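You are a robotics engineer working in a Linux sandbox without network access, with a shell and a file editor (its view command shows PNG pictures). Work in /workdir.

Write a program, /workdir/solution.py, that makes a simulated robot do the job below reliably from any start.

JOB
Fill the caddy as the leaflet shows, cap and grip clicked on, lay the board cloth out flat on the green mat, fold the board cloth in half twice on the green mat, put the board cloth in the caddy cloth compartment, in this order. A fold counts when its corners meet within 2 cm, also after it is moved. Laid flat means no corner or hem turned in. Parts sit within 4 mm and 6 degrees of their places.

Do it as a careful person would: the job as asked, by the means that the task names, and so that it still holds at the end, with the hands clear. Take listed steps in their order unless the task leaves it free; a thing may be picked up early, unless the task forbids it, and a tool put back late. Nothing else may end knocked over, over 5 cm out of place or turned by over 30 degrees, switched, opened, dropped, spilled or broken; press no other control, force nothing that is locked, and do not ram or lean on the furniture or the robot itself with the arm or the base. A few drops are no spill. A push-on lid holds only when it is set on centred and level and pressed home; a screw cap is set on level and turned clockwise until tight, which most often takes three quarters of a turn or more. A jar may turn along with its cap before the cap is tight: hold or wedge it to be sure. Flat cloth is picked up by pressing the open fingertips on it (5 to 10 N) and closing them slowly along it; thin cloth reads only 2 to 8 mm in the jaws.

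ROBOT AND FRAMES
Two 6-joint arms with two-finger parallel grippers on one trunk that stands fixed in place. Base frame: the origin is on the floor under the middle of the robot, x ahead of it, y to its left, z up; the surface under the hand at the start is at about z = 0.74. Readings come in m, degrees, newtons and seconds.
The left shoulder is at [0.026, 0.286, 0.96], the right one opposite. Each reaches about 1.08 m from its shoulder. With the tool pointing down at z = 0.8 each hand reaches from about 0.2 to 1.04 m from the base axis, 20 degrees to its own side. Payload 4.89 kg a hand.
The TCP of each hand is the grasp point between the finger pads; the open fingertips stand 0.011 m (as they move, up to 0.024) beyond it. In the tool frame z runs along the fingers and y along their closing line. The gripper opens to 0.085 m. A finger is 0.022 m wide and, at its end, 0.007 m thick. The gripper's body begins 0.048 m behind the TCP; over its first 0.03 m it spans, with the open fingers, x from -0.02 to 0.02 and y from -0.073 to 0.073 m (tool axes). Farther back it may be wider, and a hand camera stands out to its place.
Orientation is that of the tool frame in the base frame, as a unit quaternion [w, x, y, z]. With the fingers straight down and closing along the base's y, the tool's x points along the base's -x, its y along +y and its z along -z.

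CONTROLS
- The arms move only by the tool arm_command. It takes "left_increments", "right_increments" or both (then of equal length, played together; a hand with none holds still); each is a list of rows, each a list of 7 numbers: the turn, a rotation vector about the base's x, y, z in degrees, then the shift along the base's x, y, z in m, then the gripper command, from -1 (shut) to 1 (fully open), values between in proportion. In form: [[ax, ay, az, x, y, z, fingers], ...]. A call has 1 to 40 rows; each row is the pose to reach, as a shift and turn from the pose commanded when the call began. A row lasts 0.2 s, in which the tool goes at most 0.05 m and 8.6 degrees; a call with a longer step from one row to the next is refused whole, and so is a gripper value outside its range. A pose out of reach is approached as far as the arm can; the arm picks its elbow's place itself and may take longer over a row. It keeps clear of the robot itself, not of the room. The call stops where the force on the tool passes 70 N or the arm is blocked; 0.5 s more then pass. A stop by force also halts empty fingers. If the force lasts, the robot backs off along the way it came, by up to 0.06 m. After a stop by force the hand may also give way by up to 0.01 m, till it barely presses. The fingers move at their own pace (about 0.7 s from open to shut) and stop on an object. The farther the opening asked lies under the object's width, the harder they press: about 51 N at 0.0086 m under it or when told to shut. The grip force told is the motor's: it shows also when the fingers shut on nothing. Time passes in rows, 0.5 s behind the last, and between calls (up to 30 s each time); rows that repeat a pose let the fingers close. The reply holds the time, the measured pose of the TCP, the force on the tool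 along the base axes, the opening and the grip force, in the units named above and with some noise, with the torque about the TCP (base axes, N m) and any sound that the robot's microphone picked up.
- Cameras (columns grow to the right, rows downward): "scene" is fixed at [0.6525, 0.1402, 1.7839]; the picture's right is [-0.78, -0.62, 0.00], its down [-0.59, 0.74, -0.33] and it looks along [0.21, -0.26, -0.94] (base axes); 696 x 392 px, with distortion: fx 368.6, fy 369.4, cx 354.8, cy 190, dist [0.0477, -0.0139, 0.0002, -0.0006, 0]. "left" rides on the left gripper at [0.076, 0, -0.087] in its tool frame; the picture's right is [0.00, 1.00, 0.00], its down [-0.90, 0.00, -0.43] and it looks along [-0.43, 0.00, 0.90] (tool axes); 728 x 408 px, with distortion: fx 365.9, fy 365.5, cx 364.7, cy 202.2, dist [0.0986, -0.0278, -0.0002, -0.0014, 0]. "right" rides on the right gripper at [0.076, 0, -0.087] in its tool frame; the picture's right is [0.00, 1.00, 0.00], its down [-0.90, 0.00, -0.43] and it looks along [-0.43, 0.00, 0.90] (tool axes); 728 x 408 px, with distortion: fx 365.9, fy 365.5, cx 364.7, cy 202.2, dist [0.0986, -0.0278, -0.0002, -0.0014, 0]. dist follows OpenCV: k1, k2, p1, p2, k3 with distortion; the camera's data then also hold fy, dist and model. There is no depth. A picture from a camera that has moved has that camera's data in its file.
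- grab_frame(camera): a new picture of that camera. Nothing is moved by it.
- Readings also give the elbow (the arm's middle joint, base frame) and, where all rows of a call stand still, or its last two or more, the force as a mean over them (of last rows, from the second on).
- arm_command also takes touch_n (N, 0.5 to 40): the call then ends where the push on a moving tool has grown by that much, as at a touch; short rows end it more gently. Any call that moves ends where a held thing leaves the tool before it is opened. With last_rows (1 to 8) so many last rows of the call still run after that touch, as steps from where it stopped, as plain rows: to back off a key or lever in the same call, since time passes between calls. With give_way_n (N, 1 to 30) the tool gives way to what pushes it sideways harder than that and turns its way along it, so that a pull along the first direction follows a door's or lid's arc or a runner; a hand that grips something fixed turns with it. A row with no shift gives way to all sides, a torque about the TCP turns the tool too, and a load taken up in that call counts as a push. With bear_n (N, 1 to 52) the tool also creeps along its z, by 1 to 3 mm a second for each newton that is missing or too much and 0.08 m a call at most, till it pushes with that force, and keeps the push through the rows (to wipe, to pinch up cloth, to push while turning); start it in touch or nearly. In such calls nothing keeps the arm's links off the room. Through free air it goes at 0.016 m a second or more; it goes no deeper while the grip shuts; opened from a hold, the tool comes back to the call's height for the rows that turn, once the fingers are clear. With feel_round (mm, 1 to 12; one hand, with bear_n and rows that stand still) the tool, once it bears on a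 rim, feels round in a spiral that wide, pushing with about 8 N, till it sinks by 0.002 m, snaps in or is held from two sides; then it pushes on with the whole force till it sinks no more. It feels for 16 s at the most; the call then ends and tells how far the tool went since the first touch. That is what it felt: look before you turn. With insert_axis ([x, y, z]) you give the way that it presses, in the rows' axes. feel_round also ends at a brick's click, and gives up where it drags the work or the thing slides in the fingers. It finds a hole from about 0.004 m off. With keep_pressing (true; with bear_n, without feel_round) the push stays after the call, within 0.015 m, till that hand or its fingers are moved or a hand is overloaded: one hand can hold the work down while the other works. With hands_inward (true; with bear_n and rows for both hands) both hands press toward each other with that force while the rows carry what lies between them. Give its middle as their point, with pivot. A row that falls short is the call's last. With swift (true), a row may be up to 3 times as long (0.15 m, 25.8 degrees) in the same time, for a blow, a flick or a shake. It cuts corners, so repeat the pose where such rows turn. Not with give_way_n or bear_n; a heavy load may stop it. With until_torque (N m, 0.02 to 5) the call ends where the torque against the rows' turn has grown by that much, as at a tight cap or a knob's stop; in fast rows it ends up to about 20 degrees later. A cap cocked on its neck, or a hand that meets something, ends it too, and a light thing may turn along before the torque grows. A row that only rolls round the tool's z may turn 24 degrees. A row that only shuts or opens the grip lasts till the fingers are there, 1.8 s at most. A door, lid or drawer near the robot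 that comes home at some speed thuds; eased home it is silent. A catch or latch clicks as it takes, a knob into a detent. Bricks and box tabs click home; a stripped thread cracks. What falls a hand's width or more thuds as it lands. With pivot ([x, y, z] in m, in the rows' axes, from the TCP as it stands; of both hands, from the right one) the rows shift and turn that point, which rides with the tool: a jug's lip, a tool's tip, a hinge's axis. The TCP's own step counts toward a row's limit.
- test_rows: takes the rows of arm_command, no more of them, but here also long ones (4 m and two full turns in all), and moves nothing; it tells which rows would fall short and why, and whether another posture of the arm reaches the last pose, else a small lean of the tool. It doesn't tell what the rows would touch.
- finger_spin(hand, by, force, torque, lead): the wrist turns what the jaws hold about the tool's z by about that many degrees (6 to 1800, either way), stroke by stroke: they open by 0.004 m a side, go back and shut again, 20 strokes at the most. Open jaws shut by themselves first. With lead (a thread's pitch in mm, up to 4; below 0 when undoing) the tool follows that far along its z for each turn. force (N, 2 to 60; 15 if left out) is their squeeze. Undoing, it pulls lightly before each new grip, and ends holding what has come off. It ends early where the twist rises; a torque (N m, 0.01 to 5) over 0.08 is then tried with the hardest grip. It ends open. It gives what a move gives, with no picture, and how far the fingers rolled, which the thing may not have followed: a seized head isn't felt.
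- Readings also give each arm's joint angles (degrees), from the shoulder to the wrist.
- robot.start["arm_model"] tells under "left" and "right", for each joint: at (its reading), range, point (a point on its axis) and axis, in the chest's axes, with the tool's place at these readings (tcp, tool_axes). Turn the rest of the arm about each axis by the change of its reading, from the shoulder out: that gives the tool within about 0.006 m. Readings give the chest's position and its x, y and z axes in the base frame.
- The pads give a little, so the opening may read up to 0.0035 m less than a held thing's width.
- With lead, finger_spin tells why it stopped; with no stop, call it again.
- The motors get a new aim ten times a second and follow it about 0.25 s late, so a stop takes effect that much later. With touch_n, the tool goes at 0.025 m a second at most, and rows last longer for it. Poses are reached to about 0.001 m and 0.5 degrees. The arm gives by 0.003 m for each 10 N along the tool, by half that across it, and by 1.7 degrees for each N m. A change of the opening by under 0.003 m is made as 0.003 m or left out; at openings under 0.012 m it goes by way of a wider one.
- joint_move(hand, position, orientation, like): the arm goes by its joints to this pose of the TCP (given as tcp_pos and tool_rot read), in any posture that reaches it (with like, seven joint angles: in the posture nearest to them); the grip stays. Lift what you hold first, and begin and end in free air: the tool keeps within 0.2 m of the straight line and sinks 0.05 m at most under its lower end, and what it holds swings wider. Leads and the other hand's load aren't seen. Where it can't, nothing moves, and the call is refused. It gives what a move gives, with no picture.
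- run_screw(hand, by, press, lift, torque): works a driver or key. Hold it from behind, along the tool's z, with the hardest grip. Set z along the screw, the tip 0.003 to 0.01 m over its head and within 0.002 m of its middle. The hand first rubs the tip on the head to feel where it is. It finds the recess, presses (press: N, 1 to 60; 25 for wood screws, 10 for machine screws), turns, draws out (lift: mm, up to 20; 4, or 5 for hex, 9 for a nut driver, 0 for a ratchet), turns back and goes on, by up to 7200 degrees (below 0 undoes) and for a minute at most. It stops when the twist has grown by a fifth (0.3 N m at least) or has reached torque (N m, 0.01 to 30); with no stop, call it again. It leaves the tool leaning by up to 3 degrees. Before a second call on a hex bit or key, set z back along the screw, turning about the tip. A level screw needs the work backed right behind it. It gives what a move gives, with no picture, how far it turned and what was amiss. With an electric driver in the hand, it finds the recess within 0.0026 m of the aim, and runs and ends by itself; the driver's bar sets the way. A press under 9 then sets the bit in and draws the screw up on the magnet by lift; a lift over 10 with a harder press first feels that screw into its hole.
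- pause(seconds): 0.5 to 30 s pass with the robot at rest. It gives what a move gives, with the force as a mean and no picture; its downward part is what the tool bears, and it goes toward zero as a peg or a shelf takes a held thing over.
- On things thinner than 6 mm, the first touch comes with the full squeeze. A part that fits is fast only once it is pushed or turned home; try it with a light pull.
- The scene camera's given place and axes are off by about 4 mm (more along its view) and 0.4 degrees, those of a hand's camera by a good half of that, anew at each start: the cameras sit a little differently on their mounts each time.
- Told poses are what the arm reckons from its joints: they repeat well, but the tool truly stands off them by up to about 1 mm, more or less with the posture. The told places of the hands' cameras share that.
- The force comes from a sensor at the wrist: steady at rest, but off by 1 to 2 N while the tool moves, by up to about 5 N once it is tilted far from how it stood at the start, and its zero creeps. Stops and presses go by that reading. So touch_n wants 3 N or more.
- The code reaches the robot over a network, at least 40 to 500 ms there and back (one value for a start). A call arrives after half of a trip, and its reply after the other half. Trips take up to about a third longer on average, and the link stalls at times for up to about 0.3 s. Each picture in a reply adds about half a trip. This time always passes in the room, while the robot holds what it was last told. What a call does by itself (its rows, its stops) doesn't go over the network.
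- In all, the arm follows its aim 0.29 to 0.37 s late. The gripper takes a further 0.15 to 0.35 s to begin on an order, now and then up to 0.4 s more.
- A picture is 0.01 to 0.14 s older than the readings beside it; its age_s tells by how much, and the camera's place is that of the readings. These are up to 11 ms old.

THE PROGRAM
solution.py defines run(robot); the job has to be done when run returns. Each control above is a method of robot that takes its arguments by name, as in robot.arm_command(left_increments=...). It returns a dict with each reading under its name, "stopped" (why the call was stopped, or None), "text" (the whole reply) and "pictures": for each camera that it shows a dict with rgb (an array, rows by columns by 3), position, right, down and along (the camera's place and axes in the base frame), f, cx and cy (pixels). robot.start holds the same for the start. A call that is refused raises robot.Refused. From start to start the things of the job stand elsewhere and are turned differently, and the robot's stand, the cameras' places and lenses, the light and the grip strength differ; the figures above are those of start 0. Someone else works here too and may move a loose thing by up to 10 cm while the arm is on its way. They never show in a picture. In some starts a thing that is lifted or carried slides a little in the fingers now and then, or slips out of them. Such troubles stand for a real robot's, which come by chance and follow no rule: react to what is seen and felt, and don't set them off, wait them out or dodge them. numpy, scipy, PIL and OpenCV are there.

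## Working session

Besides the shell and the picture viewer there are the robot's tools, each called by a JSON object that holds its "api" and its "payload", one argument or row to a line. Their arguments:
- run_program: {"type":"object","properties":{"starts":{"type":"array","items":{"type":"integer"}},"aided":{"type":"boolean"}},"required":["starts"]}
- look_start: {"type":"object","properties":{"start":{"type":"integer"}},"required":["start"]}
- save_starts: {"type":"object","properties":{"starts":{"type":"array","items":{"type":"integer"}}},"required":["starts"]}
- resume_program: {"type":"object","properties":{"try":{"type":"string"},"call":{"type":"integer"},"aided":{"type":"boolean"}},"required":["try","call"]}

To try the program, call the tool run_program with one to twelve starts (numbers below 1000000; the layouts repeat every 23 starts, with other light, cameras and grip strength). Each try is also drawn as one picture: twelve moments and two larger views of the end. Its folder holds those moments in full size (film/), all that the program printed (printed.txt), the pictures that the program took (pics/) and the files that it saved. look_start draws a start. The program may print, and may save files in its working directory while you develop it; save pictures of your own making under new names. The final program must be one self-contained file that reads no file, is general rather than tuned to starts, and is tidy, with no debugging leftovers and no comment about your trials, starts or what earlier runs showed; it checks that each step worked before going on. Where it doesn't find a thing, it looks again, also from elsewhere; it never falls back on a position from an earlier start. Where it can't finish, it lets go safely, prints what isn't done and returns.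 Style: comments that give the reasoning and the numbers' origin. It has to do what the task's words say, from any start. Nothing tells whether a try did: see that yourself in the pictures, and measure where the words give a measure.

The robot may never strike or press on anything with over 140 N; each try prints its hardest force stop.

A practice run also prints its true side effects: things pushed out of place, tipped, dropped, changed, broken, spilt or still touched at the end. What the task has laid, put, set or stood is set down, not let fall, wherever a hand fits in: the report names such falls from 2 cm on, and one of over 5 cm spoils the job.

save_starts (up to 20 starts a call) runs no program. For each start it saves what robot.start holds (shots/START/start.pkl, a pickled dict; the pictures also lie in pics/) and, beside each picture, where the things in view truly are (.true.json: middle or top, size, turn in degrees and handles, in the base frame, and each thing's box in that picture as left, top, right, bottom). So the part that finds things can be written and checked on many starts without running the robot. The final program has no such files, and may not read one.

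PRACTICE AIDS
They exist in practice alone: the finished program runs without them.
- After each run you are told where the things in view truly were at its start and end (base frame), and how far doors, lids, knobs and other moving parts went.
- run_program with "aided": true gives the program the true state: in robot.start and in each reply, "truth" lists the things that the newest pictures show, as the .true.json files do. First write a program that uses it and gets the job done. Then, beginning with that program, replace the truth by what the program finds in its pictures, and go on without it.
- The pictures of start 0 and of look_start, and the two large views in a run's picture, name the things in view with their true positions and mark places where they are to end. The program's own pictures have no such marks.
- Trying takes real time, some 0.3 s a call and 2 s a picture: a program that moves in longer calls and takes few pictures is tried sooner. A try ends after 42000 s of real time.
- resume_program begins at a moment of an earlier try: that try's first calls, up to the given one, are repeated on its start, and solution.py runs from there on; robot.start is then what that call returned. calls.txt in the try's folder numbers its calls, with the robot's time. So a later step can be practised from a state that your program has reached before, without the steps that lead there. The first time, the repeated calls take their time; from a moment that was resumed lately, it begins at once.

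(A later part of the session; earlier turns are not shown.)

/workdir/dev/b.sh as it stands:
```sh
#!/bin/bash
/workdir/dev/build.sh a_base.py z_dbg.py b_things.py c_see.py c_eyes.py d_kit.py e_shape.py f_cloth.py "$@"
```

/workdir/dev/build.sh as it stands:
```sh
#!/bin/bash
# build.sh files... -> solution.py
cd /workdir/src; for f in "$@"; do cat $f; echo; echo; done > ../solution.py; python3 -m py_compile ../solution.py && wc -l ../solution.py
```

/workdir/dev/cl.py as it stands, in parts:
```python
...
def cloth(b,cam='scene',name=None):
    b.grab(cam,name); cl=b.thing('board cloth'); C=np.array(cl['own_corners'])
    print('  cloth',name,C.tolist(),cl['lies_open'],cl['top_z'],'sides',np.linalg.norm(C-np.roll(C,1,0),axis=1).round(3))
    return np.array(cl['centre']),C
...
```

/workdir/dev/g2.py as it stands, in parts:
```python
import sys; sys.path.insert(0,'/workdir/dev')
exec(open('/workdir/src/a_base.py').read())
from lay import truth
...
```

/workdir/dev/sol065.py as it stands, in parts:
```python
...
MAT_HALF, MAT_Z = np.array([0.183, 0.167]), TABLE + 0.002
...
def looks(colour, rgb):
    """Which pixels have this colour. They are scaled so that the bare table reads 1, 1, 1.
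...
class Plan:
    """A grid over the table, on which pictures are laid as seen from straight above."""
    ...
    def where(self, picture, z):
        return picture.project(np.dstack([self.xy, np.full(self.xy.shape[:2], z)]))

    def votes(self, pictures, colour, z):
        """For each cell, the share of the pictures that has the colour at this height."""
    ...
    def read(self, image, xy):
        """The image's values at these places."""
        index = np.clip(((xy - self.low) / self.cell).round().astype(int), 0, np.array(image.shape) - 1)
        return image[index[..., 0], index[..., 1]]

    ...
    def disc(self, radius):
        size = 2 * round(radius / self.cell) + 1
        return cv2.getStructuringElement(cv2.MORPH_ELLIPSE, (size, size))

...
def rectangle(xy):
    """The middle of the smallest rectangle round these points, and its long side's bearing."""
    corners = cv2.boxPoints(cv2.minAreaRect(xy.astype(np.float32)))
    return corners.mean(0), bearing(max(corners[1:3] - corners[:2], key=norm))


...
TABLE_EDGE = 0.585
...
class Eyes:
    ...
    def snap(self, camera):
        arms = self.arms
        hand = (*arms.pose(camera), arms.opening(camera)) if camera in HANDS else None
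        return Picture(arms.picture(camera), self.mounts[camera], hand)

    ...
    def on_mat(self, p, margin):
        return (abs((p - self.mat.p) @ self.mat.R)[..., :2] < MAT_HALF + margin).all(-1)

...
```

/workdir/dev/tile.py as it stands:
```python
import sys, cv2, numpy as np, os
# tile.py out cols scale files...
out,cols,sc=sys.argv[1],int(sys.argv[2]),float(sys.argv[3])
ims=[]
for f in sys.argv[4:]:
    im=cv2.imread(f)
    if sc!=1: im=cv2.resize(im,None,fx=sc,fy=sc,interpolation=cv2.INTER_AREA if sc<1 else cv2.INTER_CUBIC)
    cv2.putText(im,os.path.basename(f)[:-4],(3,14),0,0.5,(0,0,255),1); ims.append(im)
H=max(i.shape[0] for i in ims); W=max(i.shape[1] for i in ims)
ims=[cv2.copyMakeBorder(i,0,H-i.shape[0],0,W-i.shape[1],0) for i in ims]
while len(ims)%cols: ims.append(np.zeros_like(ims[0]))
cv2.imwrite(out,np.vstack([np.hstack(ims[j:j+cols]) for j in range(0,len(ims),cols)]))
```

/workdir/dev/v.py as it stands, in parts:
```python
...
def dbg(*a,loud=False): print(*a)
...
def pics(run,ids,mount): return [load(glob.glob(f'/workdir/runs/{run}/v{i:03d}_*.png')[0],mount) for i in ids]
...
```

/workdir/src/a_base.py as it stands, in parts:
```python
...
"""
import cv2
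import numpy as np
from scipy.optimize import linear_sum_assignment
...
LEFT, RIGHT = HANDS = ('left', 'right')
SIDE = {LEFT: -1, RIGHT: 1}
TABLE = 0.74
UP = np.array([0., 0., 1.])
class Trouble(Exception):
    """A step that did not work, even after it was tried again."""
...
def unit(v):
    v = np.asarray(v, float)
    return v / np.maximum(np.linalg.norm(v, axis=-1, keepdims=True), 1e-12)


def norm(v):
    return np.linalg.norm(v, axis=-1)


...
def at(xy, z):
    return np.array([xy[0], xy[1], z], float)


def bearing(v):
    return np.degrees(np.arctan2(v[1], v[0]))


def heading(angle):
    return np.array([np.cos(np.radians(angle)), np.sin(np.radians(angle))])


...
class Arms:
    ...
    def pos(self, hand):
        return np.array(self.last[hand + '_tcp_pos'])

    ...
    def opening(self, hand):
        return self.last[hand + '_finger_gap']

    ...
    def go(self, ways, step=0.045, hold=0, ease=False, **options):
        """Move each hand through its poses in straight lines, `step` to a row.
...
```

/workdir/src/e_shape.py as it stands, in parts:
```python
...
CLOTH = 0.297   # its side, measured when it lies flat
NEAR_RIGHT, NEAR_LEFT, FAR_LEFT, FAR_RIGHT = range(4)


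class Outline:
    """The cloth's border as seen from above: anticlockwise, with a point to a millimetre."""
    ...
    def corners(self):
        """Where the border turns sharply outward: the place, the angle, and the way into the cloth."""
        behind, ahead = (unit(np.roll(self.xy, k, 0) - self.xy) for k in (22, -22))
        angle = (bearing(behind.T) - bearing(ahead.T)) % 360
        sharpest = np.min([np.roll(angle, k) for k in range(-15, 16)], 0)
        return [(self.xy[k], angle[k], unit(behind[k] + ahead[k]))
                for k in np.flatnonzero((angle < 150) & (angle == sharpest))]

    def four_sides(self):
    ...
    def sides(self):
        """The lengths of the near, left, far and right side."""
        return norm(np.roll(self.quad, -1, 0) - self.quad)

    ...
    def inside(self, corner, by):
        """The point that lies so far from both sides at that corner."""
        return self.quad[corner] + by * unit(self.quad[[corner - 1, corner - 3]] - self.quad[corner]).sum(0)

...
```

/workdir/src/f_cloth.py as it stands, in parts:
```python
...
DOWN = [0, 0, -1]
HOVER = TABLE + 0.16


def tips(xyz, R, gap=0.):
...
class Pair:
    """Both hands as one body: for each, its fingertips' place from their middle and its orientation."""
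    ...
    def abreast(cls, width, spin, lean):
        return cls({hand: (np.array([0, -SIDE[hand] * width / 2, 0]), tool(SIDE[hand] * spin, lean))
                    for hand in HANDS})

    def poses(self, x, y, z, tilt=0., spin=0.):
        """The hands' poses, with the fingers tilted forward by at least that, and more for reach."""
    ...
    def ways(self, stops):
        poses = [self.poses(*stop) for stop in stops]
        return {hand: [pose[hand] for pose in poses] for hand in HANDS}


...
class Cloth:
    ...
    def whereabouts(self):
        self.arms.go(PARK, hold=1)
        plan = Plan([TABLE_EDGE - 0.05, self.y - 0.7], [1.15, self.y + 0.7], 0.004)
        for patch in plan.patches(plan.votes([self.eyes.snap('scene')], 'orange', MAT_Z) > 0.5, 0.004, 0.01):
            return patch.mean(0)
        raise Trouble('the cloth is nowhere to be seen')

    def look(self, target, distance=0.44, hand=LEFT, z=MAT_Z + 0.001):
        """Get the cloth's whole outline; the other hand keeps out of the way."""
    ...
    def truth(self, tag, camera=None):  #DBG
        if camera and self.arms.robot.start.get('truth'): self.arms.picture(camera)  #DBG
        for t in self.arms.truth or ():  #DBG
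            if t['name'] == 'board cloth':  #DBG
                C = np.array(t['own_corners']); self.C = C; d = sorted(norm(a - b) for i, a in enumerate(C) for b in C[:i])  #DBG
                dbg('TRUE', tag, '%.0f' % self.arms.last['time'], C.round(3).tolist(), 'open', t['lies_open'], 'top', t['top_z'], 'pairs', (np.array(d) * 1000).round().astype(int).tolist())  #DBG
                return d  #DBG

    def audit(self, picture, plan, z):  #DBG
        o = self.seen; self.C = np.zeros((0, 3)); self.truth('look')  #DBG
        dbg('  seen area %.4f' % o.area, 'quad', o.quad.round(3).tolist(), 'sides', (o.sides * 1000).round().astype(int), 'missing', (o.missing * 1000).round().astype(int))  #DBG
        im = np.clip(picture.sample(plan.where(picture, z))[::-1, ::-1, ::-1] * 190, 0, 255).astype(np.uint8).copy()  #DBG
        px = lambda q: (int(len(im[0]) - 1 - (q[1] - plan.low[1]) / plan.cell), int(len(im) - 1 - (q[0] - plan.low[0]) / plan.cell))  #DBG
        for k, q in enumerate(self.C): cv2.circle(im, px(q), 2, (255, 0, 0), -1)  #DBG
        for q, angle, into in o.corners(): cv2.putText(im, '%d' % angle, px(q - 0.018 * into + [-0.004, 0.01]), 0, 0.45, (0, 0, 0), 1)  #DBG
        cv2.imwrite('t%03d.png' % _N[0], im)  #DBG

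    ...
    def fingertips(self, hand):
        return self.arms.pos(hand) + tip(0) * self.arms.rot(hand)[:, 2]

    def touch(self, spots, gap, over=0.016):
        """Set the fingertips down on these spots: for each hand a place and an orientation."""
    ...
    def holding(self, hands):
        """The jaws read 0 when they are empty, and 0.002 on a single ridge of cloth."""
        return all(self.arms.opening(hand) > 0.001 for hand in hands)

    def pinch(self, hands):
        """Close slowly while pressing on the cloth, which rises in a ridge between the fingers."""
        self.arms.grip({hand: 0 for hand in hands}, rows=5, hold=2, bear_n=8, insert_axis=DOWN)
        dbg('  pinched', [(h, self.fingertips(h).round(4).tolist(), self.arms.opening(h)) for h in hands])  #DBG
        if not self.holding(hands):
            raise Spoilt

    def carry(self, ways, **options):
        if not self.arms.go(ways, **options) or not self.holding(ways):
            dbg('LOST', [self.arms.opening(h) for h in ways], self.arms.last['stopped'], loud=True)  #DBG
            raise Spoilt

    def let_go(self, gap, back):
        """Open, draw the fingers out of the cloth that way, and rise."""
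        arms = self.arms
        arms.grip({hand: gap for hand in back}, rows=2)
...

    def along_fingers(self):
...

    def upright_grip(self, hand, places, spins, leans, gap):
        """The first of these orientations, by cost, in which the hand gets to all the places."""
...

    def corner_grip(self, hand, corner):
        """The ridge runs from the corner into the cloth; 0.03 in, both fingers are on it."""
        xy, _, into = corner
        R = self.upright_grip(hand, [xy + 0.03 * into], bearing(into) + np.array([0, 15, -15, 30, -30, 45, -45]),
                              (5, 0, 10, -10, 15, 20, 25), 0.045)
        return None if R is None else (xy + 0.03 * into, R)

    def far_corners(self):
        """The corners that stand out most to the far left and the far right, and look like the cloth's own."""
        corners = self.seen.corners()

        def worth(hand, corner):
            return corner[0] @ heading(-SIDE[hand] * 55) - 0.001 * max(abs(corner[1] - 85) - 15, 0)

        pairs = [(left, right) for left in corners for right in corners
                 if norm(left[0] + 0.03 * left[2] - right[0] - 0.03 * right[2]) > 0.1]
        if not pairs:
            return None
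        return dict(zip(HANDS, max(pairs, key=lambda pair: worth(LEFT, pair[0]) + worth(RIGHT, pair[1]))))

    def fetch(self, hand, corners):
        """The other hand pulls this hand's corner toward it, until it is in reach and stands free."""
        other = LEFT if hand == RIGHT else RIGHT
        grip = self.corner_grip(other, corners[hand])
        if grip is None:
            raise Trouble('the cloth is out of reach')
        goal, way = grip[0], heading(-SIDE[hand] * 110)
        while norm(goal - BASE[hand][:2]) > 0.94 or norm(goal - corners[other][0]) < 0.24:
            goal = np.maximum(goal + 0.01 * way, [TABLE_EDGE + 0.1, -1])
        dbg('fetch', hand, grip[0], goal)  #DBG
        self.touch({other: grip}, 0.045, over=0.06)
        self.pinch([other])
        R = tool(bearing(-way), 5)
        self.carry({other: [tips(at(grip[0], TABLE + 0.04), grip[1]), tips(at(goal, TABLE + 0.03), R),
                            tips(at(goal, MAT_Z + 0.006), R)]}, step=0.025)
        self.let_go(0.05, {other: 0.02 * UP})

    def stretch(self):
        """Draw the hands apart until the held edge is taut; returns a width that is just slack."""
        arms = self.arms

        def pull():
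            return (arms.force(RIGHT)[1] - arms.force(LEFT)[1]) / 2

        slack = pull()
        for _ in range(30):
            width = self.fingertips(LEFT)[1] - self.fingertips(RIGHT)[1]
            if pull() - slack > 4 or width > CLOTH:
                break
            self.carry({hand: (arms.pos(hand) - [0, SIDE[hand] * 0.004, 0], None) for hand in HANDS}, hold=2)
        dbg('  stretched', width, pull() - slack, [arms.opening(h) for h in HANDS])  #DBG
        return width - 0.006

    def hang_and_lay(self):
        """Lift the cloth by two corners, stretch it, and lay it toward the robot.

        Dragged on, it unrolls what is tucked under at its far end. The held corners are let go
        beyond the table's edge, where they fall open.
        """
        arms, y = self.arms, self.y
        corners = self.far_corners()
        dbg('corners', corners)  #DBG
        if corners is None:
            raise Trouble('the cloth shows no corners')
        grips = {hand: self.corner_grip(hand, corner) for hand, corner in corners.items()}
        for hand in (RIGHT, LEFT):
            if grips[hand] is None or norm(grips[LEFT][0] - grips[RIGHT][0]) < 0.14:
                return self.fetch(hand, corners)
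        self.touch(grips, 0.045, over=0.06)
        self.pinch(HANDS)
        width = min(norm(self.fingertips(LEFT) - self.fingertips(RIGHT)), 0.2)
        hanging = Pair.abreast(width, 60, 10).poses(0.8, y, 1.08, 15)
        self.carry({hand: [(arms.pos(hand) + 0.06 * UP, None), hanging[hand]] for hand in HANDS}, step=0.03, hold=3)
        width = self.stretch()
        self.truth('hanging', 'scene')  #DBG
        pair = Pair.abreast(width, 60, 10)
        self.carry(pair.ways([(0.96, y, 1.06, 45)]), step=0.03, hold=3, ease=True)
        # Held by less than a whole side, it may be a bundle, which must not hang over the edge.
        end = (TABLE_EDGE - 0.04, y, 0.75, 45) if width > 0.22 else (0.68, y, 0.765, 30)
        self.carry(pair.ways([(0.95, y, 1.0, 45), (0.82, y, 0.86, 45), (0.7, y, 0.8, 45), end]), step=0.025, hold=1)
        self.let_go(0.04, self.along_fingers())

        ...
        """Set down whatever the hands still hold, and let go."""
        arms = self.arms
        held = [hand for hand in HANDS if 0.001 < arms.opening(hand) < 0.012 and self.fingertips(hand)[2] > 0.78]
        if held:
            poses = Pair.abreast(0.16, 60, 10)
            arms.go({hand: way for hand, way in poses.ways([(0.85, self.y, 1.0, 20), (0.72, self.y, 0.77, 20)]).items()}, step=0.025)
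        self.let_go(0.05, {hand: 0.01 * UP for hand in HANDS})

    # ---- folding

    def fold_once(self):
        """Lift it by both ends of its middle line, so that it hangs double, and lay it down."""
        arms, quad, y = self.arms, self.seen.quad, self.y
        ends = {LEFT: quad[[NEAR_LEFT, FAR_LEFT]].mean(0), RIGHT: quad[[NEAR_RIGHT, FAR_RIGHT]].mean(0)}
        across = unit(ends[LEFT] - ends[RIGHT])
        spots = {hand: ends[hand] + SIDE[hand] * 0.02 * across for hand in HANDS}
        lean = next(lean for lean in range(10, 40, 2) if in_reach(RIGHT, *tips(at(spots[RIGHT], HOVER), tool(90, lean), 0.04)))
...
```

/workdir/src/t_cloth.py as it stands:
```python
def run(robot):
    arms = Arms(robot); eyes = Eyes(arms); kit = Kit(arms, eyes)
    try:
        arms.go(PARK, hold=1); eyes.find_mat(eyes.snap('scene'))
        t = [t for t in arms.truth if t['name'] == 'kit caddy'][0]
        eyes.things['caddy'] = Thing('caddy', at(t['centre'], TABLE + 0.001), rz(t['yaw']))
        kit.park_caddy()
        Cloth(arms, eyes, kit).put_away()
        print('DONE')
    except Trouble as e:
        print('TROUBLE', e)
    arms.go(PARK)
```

```bash
cd /workdir && cut -c1-260 runs/068_start2/log.txt | grep -v "  pic" | tail -52; python3 dev/tile.py dev/a.png 4 0.6 runs/068_start9/t0*.png runs/068_start2/t0*.png
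```

```text
corners {'left': (array([1.0187, 0.3004]), np.float64(94.70119782874872), array([-0.9487, -0.3162])), 'right': (array([0.8168, 0.0999]), np.float64(75.23419276139171), array([-0.0077,  1.    ]))}
  pinched [('left', [0.9911, 0.2898, 0.7431], 0.0027), ('right', [0.8168, 0.1305, 0.7451], 0.0085)]
   ! 123.5000 stopped in row 3 (right hand): the held thing left the tool; the commanded pose is now the measured one
LOST [0.0024, 0.0] stopped in row 3 (right hand): the held thing left the tool; the commanded pose is now the measured one
TRUE look 135 [[0.816, 0.099, 0.748], [0.828, 0.113, 0.746], [0.699, 0.198, 0.743], [0.82, 0.157, 0.743]] open 0.2000 top 0.8170 pairs [19, 45, 58, 128, 153, 155]
  seen area 0.0177 quad [[0.783, 0.122], [0.757, 0.184], [0.892, 0.206], [0.923, 0.089]] sides [ 68 137 120 144] missing [ 3  7  1 22]
corners {'left': (array([0.7034, 0.2001]), np.float64(60.137384385710725), array([ 0.8348, -0.5506])), 'right': (array([0.9423, 0.1305]), np.float64(116.56644407520531), array([-0.9765,  0.2155]))}
fetch right [0.913  0.1369] [0.872  0.0242]
  pinched [('left', [0.9139, 0.1377, 0.7496], 0.0068)]
TRUE look 168 [[0.939, 0.078, 0.743], [0.954, 0.028, 0.743], [0.784, -0.05, 0.743], [0.847, 0.04, 0.77]] open 0.1700 top 0.8170 pairs [52, 103, 111, 113, 187, 201]
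  seen area 0.0133 quad [[0.841, -0.066], [0.817, -0.019], [0.892, 0.088], [0.951, 0.007]] sides [ 52 131 100 132] missing [7 2 8 2]
TRUE look 170 [[0.939, 0.078, 0.743], [0.954, 0.028, 0.743], [0.784, -0.05, 0.743], [0.847, 0.04, 0.77]] open 0.1700 top 0.8170 pairs [52, 103, 111, 113, 187, 201]
  seen area 0.0143 quad [[0.8, -0.055], [0.837, 0.016], [0.893, 0.08], [1.002, -0.01]] sides [ 80  85 141 207] missing [ 9  1  0 44]
corners {'left': (array([0.9314, 0.0812]), np.float64(107.42748945132058), array([-0.7205, -0.6934])), 'right': (array([ 0.7866, -0.0529]), np.float64(75.16188273636124), array([0.9964, 0.0844]))}
  pinched [('left', [0.9112, 0.0601, 0.7494], 0.0048), ('right', [0.8168, -0.0501, 0.7422], 0.0027)]
  stretched 0.1725 5.4000 [0.0044, 0.0027]
TRUE hanging 198 [[0.782, 0.199, 1.051], [0.777, 0.179, 1.028], [0.785, 0.003, 1.086], [0.769, 0.091, 1.045]] open 0.0900 top 1.1180 pairs [31, 90, 98, 109, 185, 199]
TRUE look 215 [[0.645, 0.224, 0.744], [0.701, 0.178, 0.745], [0.663, 0.024, 0.743], [0.682, 0.1, 0.743]] open 0.1700 top 0.8170 pairs [72, 78, 80, 129, 159, 201]
  seen area 0.0145 quad [[0.671, 0.069], [0.622, 0.177], [0.722, 0.196], [0.735, 0.091]] sides [118 102 105  67] missing [13  1  1  6]
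corners {'left': (array([0.6454, 0.2201]), np.float64(99.09186221305802), array([ 0.1713, -0.9852])), 'right': (array([0.6671, 0.0201]), np.float64(60.97232854525349), array([0.021 , 0.9998]))}
  pinched [('left', [0.6521, 0.1901, 0.7462], 0.0085), ('right', [0.6692, 0.0498, 0.7437], 0.0031)]
  stretched 0.1781 4.2650 [0.0037, 0.0027]
TRUE hanging 246 [[0.781, 0.229, 1.063], [0.813, 0.153, 0.995], [0.779, 0.006, 1.071], [0.781, 0.112, 1.019]] open 0.1000 top 1.1220 pairs [57, 107, 118, 125, 169, 223]
TRUE look 262 [[0.683, 0.232, 0.748], [0.768, 0.153, 0.744], [0.701, 0.06, 0.745], [0.734, 0.12, 0.743]] open 0.1900 top 0.8000 pairs [47, 69, 115, 116, 123, 173]
  seen area 0.0159 quad [[0.705, 0.082], [0.596, 0.187], [0.726, 0.234], [0.781, 0.162]] sides [151 138  91 110] missing [ 4 26 10  8]
corners {'left': (array([0.7641, 0.2193]), np.float64(98.08120448338275), array([-0.6953, -0.7187])), 'right': (array([0.7002, 0.0618]), np.float64(33.45639408497212), array([-0.2672,  0.9636]))}
fetch right [0.6922 0.0907] [ 0.685  -0.0127]
  pinched [('left', [0.6943, 0.0912, 0.7428], 0.002)]
TRUE look 289 [[0.685, 0.229, 0.749], [0.764, 0.151, 0.75], [0.663, -0.042, 0.747], [0.727, 0.112, 0.743]] open 0.2500 top 0.8020 pairs [54, 111, 124, 167, 218, 272]
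  seen area 0.0214 quad [[0.643, 0.144], [0.664, 0.184], [0.79, 0.143], [0.64, -0.012]] sides [ 46 133 216 156] missing [15 10 29  0]
corners {'left': (array([0.7549, 0.1818]), np.float64(109.08326355735744), array([-0.5764, -0.8172])), 'right': (array([ 0.6633, -0.0405]), np.float64(93.83882156343954), array([-0.2244,  0.9745]))}
  pinched [('left', [0.7373, 0.1565, 0.7453], 0.0082), ('right', [0.6558, -0.0108, 0.7433], 0.0024)]
  stretched 0.1941 9.3000 [0.0024, 0.0024]
TRUE hanging 317 [[0.814, 0.233, 0.82], [0.791, 0.25, 1.046], [0.79, -0.005, 1.072], [0.794, 0.053, 0.889]] open 0.1200 top 1.1000 pairs [192, 194, 228, 252, 256, 347]
TRUE look 333 [[0.933, 0.244, 0.752], [0.677, 0.257, 0.757], [0.675, -0.005, 0.743], [0.841, 0.058, 0.774]] open 0.6300 top 0.7820 pairs [180, 209, 256, 258, 262, 359]
  seen area 0.0559 quad [[0.707, 0.009], [0.623, 0.26], [0.951, 0.228], [0.851, 0.058]] sides [265 330 198 152] missing [ 8 39 22  9]
corners {'left': (array([0.9316, 0.2456]), np.float64(83.68387494090405), array([-0.8005, -0.5993])), 'right': (array([0.8945, 0.0873]), np.float64(125.16445951952898), array([-0.929 ,  0.3702]))}
fetch right [0.8667 0.0984] [0.8393 0.0232]
  pinched [('left', [0.8669, 0.0981, 0.743], 0.0024)]
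TRUE look 364 [[0.934, 0.099, 0.746], [0.701, 0.256, 0.75], [0.672, -0.006, 0.743], [0.843, 0.004, 0.749]] open 0.5400 top 0.7870 pairs [132, 171, 264, 281, 282, 289]
  seen area 0.0456 quad [[0.66, 0.068], [0.682, 0.261], [1.014, 0.07], [0.753, 0.013]] sides [195 383 268 107] missing [ 4 18 87 10]
corners {'left': (array([0.7043, 0.2575]), np.float64(113.72446292033776), array([ 0.2022, -0.9793])), 'right': (array([ 0.841 , -0.0025]), np.float64(65.70971471464921), array([-0.0422,  0.9991]))}
  pinched [('left', [0.7107, 0.2278, 0.7435], 0.0), ('right', [0.8419, 0.0275, 0.7439], 0.0031)]
TRUE look 396 [[0.933, 0.09, 0.744], [0.703, 0.258, 0.749], [0.672, -0.006, 0.743], [0.84, 0.007, 0.756]] open 0.5400 top 0.7910 pairs [125, 169, 266, 278, 285, 286]
  seen area 0.0462 quad [[0.665, 0.06], [0.675, 0.28], [0.986, 0.073], [0.765, 0.01]] sides [220 373 230 112] missing [10 35 58 11]
corners {'left': (array([0.7051, 0.2594]), np.float64(110.58362999986433), array([ 0.2088, -0.978 ])), 'right': (array([0.8719, 0.0074]), np.float64(83.23800122741648), array([-0.6558,  0.7549]))}
  pinched [('left', [0.7121, 0.2302, 0.7439], 0.002), ('right', [0.8534, 0.0318, 0.7459], 0.0065)]
  stretched 0.2868 5.1850 [0.002, 0.0054]
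TRUE hanging 433 [[0.788, 0.015, 0.992], [0.781, 0.281, 1.077], [0.771, 0.099, 0.891], [0.794, -0.03, 1.06]] open 0.1900 top 1.1070 pairs [82, 132, 214, 260, 279, 312]
TRUE look 458 [[0.749, 0.193, 0.003], [0.594, 0.222, 0.023], [0.497, 0.13, 0.014], [0.582, 0.012, 0.011]] open 0.6200 top 0.0270 pairs [134, 145, 159, 211, 246, 260]
  seen area 0.0049 quad [[0.523, 0.097], [0.524, 0.158], [0.568, 0.177], [0.578, 0.07]] sides [ 61  48 108  61] missing [ 1  1  1 12]
corners None
```

View /workdir/dev/a.png

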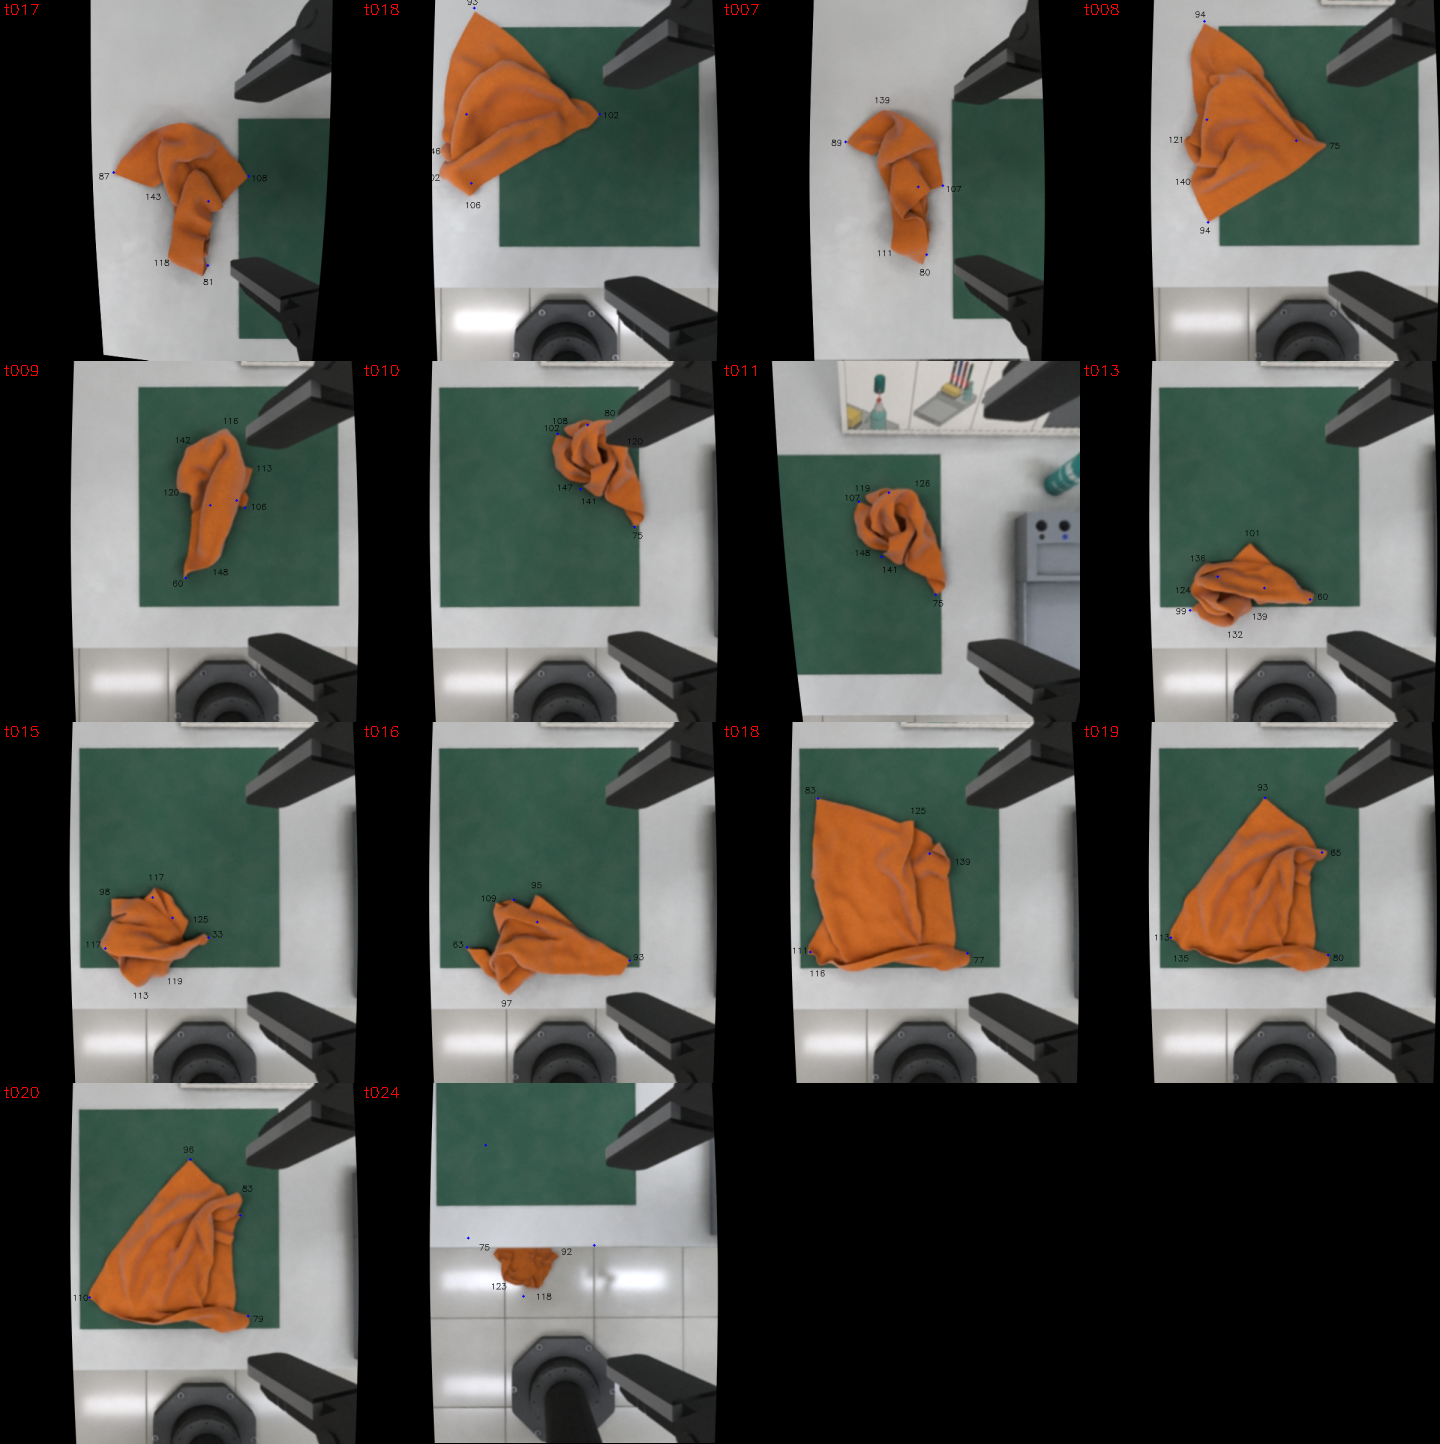

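```bash
cd /workdir && grep -v "  pic" runs/068_start2/log.txt | grep -A3 "^fetch" | head -4 | cut -c1-200; python3 - <<'E'
s=open('src/e_shape.py').read()
s=s.replace('''NEAR_RIGHT, NEAR_LEFT, FAR_LEFT, FAR_RIGHT = range(4)
''','''NEAR_RIGHT, NEAR_LEFT, FAR_LEFT, FAR_RIGHT = range(4)
Corner = namedtuple('Corner', 'xy angle into along')   # `along`: how far round the outline it is
''')
s=s.replace('''        """Where the border turns sharply outward: the place, the angle, and the way into the cloth."""''','''        """Where the border turns sharply outward."""''')
s=s.replace('''        return [(self.xy[k], angle[k], unit(behind[k] + ahead[k]))
                for k in np.flatnonzero((angle < 150) & (angle == sharpest))]
''','''        return [Corner(self.xy[k], angle[k], unit(behind[k] + ahead[k]), 0.001 * k)
                for k in np.flatnonzero((angle < 150) & (angle == sharpest))]

    def hems(self):
        """Pairs of corners that may have one whole hem between them, each with how unlike that it looks."""
        corners = self.corners()
        for a, b in permutations(corners, 2):
            arc, chord = (b.along - a.along) % (0.001 * len(self.xy)), norm(a.xy - b.xy)
            odd = sum(max(abs(corner.angle - 88) - 10, 0) for corner in (a, b))
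            yield abs(arc - CLOTH) / 0.02 + (arc - chord) / 0.05 + odd / 25, a, b
''')
open('src/e_shape.py','w').write(s)
s=open('src/a_base.py').read()
s=s.replace('import cv2\n','from collections import namedtuple\nfrom itertools import permutations\n\nimport cv2\n',1)
open('src/a_base.py','w').write(s)

s=open('src/f_cloth.py').read()
s=s.replace("for q, angle, into in o.corners():","for q, angle, into, _ in o.corners():")
a=s.index("    def corner_grip(self, hand, corner):"); b=s.index("    def stretch(self):")
s=s[:a]+'''    def corner_grip(self, hand, corner):
        """The ridge runs from the corner into the cloth; 0.022 in, both fingers are on it."""
        xy = corner.xy + 0.022 * corner.into
        R = self.upright_grip(hand, [xy], bearing(corner.into) + np.array([0, 15, -15, 30, -30, 45, -45]),
                              (5, 0, 10, -10, 15, 20, 25), BITE)
        return None if R is None else (xy, R)

    def hem_grips(self):
        """Grips on the two ends of a hem, if one is to be seen that both hands reach."""
        for odd, *corners in sorted(self.seen.hems(), key=lambda hem: hem[0]):
            corners.sort(key=lambda corner: -corner.xy[1])
            grips = {hand: self.corner_grip(hand, corner) for hand, corner in zip(HANDS, corners)}
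            if odd > 3:
                return None
            dbg('hem %.1f' % odd, [(c.xy.round(3).tolist(), round(c.angle)) for c in corners], [g is not None for g in grips.values()])  #DBG
            if None not in grips.values() and norm(grips[LEFT][0] - grips[RIGHT][0]) > 0.16:
                return grips

    def drag(self, moves, over=0.016):
        """Press on the cloth with the shut fingertips, and draw it along: for each hand from where to where."""
        arms, spots = self.arms, {}
        for hand, (start, end) in moves.items():
            spots[hand] = start, self.upright_grip(hand, [start, end], [SIDE[hand] * 30], range(0, 41, 3), 0)
            if spots[hand][1] is None:
                raise Spoilt
        self.touch(spots, 0, over)
        arms.go({hand: (arms.pos(hand) + at(end - start, 0), None) for hand, (start, end) in moves.items()},
                step=0.008, hold=2, bear_n=6, insert_axis=DOWN)
        arms.go({hand: (arms.pos(hand) + [-0.02, 0, 0.12], None) for hand in moves})

    def open_out(self):
        """Draw the upper layer at one side away from the heap's long axis: its pleats open like a fan."""
        seen = self.seen
        middle, along = rectangle(seen.xy)
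        home = np.array([0.8, self.y])

        def worth(option):
            corner, way = option
            return ((corner.xy - middle) @ way - 0.3 * abs((corner.xy - middle) @ heading(along))
                    - 0.0004 * abs(corner.angle - 88) + 0.3 * (home - middle) @ way)

        corner, way = max(((corner, heading(along + side)) for corner in seen.corners() for side in (90, -90)), key=worth)
        start = corner.xy + 0.012 * corner.into
        end = np.clip(start + 0.24 * unit(way + 2 * (home - start)), home - [0.12, 0.13], home + [0.12, 0.3])
        dbg('open out', start, end)  #DBG
        self.drag({LEFT if start[1] > self.y - 0.05 else RIGHT: (start, end)}, over=0.06)
        return (middle + end) / 2

'''+s[b:]
a=s.index("    def hang_and_lay(self):"); b=s.index("    # ---- folding")
s=s[:a]+'''    def hang_and_lay(self, grips):
        """Lift the cloth by two corners, stretch it, and lay it toward the robot.

        Dragged on, it unrolls what is tucked under at its far end. The held corners are let go
        beyond the table's edge, where they fall open.
        """
        arms, y = self.arms, self.y
        self.touch(grips, BITE, over=0.05)
        self.pinch(HANDS)
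        width = min(norm(self.fingertips(LEFT) - self.fingertips(RIGHT)), 0.22)
        hanging = Pair.abreast(width, 60, 10).poses(0.8, y, 1.08, 15)
        self.carry({hand: [(arms.pos(hand) + 0.06 * UP, None), hanging[hand]] for hand in HANDS}, step=0.03, hold=3)
        pair = Pair.abreast(self.stretch(), 60, 10)
        self.truth('hanging', 'scene')  #DBG
        self.carry(pair.ways([(0.96, y, 1.06, 45)]), step=0.03, hold=3, ease=True)
        self.carry(pair.ways([(0.95, y, 1.0, 45), (0.82, y, 0.86, 45), (0.67, y, 0.775, 40)]), step=0.025, hold=1)
        # Only a sheet that lies open has weight enough on the table to stay there.
        plan = Plan([0.7, y - 0.25], [1.05, y + 0.25], 0.003)
        area = plan.votes([self.eyes.snap('scene')], 'orange', MAT_Z).sum() * plan.cell ** 2
        dbg('  lying %.4f' % area)  #DBG
        if area > 0.055:
            self.carry(pair.ways([(TABLE_EDGE - 0.04, y, 0.75, 45)]), step=0.025, hold=1)
        self.let_go(0.04, self.along_fingers())

    def draw_onto_mat(self):
        """The near hem ends 0.016 inside the mat, and the middle line within easy reach."""
        seen = self.seen
        self.drag({hand: (seen.inside(corner, 0.022), np.array([0.943, self.y - SIDE[hand] * (seen.sides[2] / 2 - 0.021)]))
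                   for hand, corner in ((LEFT, FAR_LEFT), (RIGHT, FAR_RIGHT))})

    def spread(self):
        self.look(self.whereabouts(), 0.36)
        for _ in range(8):
            seen, target = self.seen, np.array([0.78, self.y])
            whole, sharp = abs(seen.sides - CLOTH) < 0.008, seen.missing < 0.007
            if whole.all() and sharp.all() and self.eyes.on_mat(np.c_[seen.quad, np.full(4, MAT_Z)], -0.003).all():
                return
            grips = self.hem_grips()
            try:
                if whole[2] and sharp[2:].all() and seen.quad[2:, 0].max() < 0.93 and seen.area > 0.055:
                    self.draw_onto_mat()
                elif grips:
                    self.hang_and_lay(grips)
                else:
                    target = self.open_out()
            except Spoilt:
                self.drop()
            self.look(target)
        raise Trouble('the cloth does not lie flat')

    def drop(self):
        """Lay down whatever the hands still hold up, and let go."""
        if any(self.holding([hand]) and self.arms.opening(hand) < 0.012 and self.fingertips(hand)[2] > 0.78 for hand in HANDS):
            self.arms.go(Pair.abreast(0.16, 60, 10).ways([(0.93, self.y, 1.08, 35), (0.68, self.y, 0.77, 20)]), step=0.025)
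        self.let_go(0.05, {hand: 0.01 * UP for hand in HANDS})

'''+s[b:]
s=s.replace("HOVER = TABLE + 0.16\n","HOVER = TABLE + 0.16\nBITE = 0.034    # the opening with which a corner is pinched\n")
open('src/f_cloth.py','w').write(s)
E
cat > dev/chk_heap.py <<'E'
exec(open('/workdir/dev/v.py').read())
for f in ('d_kit','e_shape','f_cloth'): exec(open(f'/workdir/src/{f}.py').read())
from lay import truth
Y=[.058,.108,.108,.208,.108,.008,.108,.108,.058,.008,.108,.108,.058,.108,.108,.108,.108,.058,.108,.108,.108,.058,.108]
for s in (1,2,3,5,6,8,9,11,13,16,21):
    P=pics(f'042_start{s}',[14],np.zeros(6))[0]; t=[t for t in P.data['truth'] if t['name']=='board cloth'][0]; C=np.array(t['own_corners']); c=np.array(t['centre'][:2])
    plan=Plan(c-0.2,c+0.2,0.001); m=plan.votes([P],'orange',0.743)>0.5; m=cv2.morphologyEx(np.uint8(m),cv2.MORPH_CLOSE,plan.disc(0.002))
    cl=Cloth.__new__(Cloth); cl.seen=Outline(plan,m); cl.y=Y[s]
    cl.drag=lambda m,over: print('   true', [(int(norm(C[:,:2]-a).argmin()),norm(C[:,:2]-a).min().round(3)) for a,b in m.values()])
    print(s, cl.hem_grips() is not None); cl.open_out()
E
cd dev && python3 chk_heap.py
```

```text
fetch right [0.892  0.3201] [0.8202 0.1228]
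  pinched [('left', [0.8925, 0.3203, 0.7438], 0.0075)]
TRUE look 87 [[0.69, 0.294, 0.741], [0.861, 0.296, 0.742], [1.025, 0.3, 0.741], [0.826, 0.147, 0.743]] open 0.4900 top 0.7880 pairs [153, 164, 171, 200, 251, 335]
  seen area 0.0414 quad [[0.793, 0.042], [0.744, 0.313], [0.871, 0.322], [0.992, 0.309]] sides [276 127 122 333] missing [63  5 10  5]
hem 1.4 [([0.934, 0.455], 93), ([0.693, 0.347], 87)] [True, False]
hem 2.0 [([0.934, 0.455], 93), ([0.708, 0.398], 107)] [True, False]
hem 2.2 [([0.874, 0.5], 90), ([0.693, 0.347], 87)] [True, False]
1 False
open out [0.8398 0.3603] [0.9141 0.1321]
   true [(1, np.float64(0.028))]
hem 1.7 [([0.948, 0.452], 90), ([0.745, 0.329], 79)] [True, False]
2 False
open out [0.8811 0.3053] [0.9188 0.0683]
   true [(3, np.float64(0.015))]
hem 1.4 [([0.977, 0.517], 91), ([0.752, 0.41], 87)] [True, False]
hem 2.6 [([0.977, 0.517], 91), ([0.865, 0.363], 107)] [True, False]
3 False
open out [0.8742 0.371 ] [0.8989 0.1323]
   true [(3, np.float64(0.013))]
hem 2.2 [([0.896, 0.309], 94), ([0.73, 0.128], 55)] [True, True]
5 True
open out [0.8932 0.1506] [ 0.92   -0.0768]
   true [(3, np.float64(0.054))]
hem 1.5 [([0.826, 0.474], 94), ([0.761, 0.244], 91)] [True, True]
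6 True
open out [0.87   0.2817] [0.92   0.0995]
   true [(3, np.float64(0.011))]
hem 1.6 [([0.897, 0.36], 90), ([0.747, 0.174], 73)] [True, True]
8 True
open out [0.8594 0.1927] [ 0.92   -0.0246]
   true [(3, np.float64(0.014))]
hem 1.6 [([0.926, 0.388], 88), ([0.753, 0.242], 87)] [True, True]
9 True
open out [0.9188 0.1779] [ 0.8077 -0.0348]
   true [(3, np.float64(0.017))]
11 False
open out [0.8525 0.2397] [0.9076 0.0062]
   true [(3, np.float64(0.013))]
13 False
open out [0.8675 0.2456] [0.92   0.0147]
   true [(3, np.float64(0.016))]
hem 1.4 [([0.958, 0.454], 92), ([0.741, 0.346], 96)] [True, False]
hem 2.4 [([0.958, 0.454], 92), ([0.857, 0.278], 110)] [True, False]
16 False
open out [0.8644 0.2878] [0.8905 0.0492]
   true [(3, np.float64(0.013))]
21 False
open out [0.9443 0.2947] [0.92   0.0869]
   true [(1, np.float64(0.064))]
```

```bash
cd /workdir && python3 - <<'E'
s=open('src/e_shape.py').read()
s=s.replace("(arc - chord) / 0.05","(arc - chord) / 0.02")
open('src/e_shape.py','w').write(s)
s=open('src/f_cloth.py').read()
s=s.replace("- 0.0004 * abs(corner.angle - 88) +","- 0.0012 * max(corner.angle - 105, 0) +")
s=s.replace("unit(way + 2 * (home - start))","unit(way + 6 * (home - start))")
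s=s.replace("            if odd > 3:\n","            if odd > 3 or self.seen.area < 0.033:\n")
open('src/f_cloth.py','w').write(s)
E
cd dev && python3 chk_heap.py | tr '\n' ' ' | sed 's/np.float64//g; s/open out//g'; cd ..; sed -i 's/        for _ in range(2):\n            try/XX/' src/f_cloth.py; dev/b.sh t_cloth.py
```

```text
1 False  [0.8398 0.3603] [0.8683 0.122 ]    true [(1, (0.028))] 2 False  [0.8811 0.3053] [0.8682 0.0656]    true [(3, (0.015))] 3 False  [0.8742 0.371 ] [0.854  0.1318]    true [(3, (0.013))] 5 False  [0.8535 0.1397] [ 0.889  -0.0977]    true [(3, (0.017))] 6 False  [0.87   0.2817] [0.92   0.0512]    true [(3, (0.011))] 8 False  [0.8594 0.1927] [ 0.8977 -0.0442]    true [(3, (0.014))] 9 False  [0.9188 0.1779] [ 0.7977 -0.0293]    true [(3, (0.017))] 11 False  [0.8525 0.2397] [ 0.8623 -0.0001]    true [(3, (0.013))] 13 False  [0.8675 0.2456] [0.876  0.0057]    true [(3, (0.016))] 16 False  [0.8644 0.2878] [0.8511 0.0482]    true [(3, (0.013))] 21 False  [0.8852 0.187 ] [ 0.92   -0.0447]    true [(3, (0.009))] 1899 ../solution.py
```

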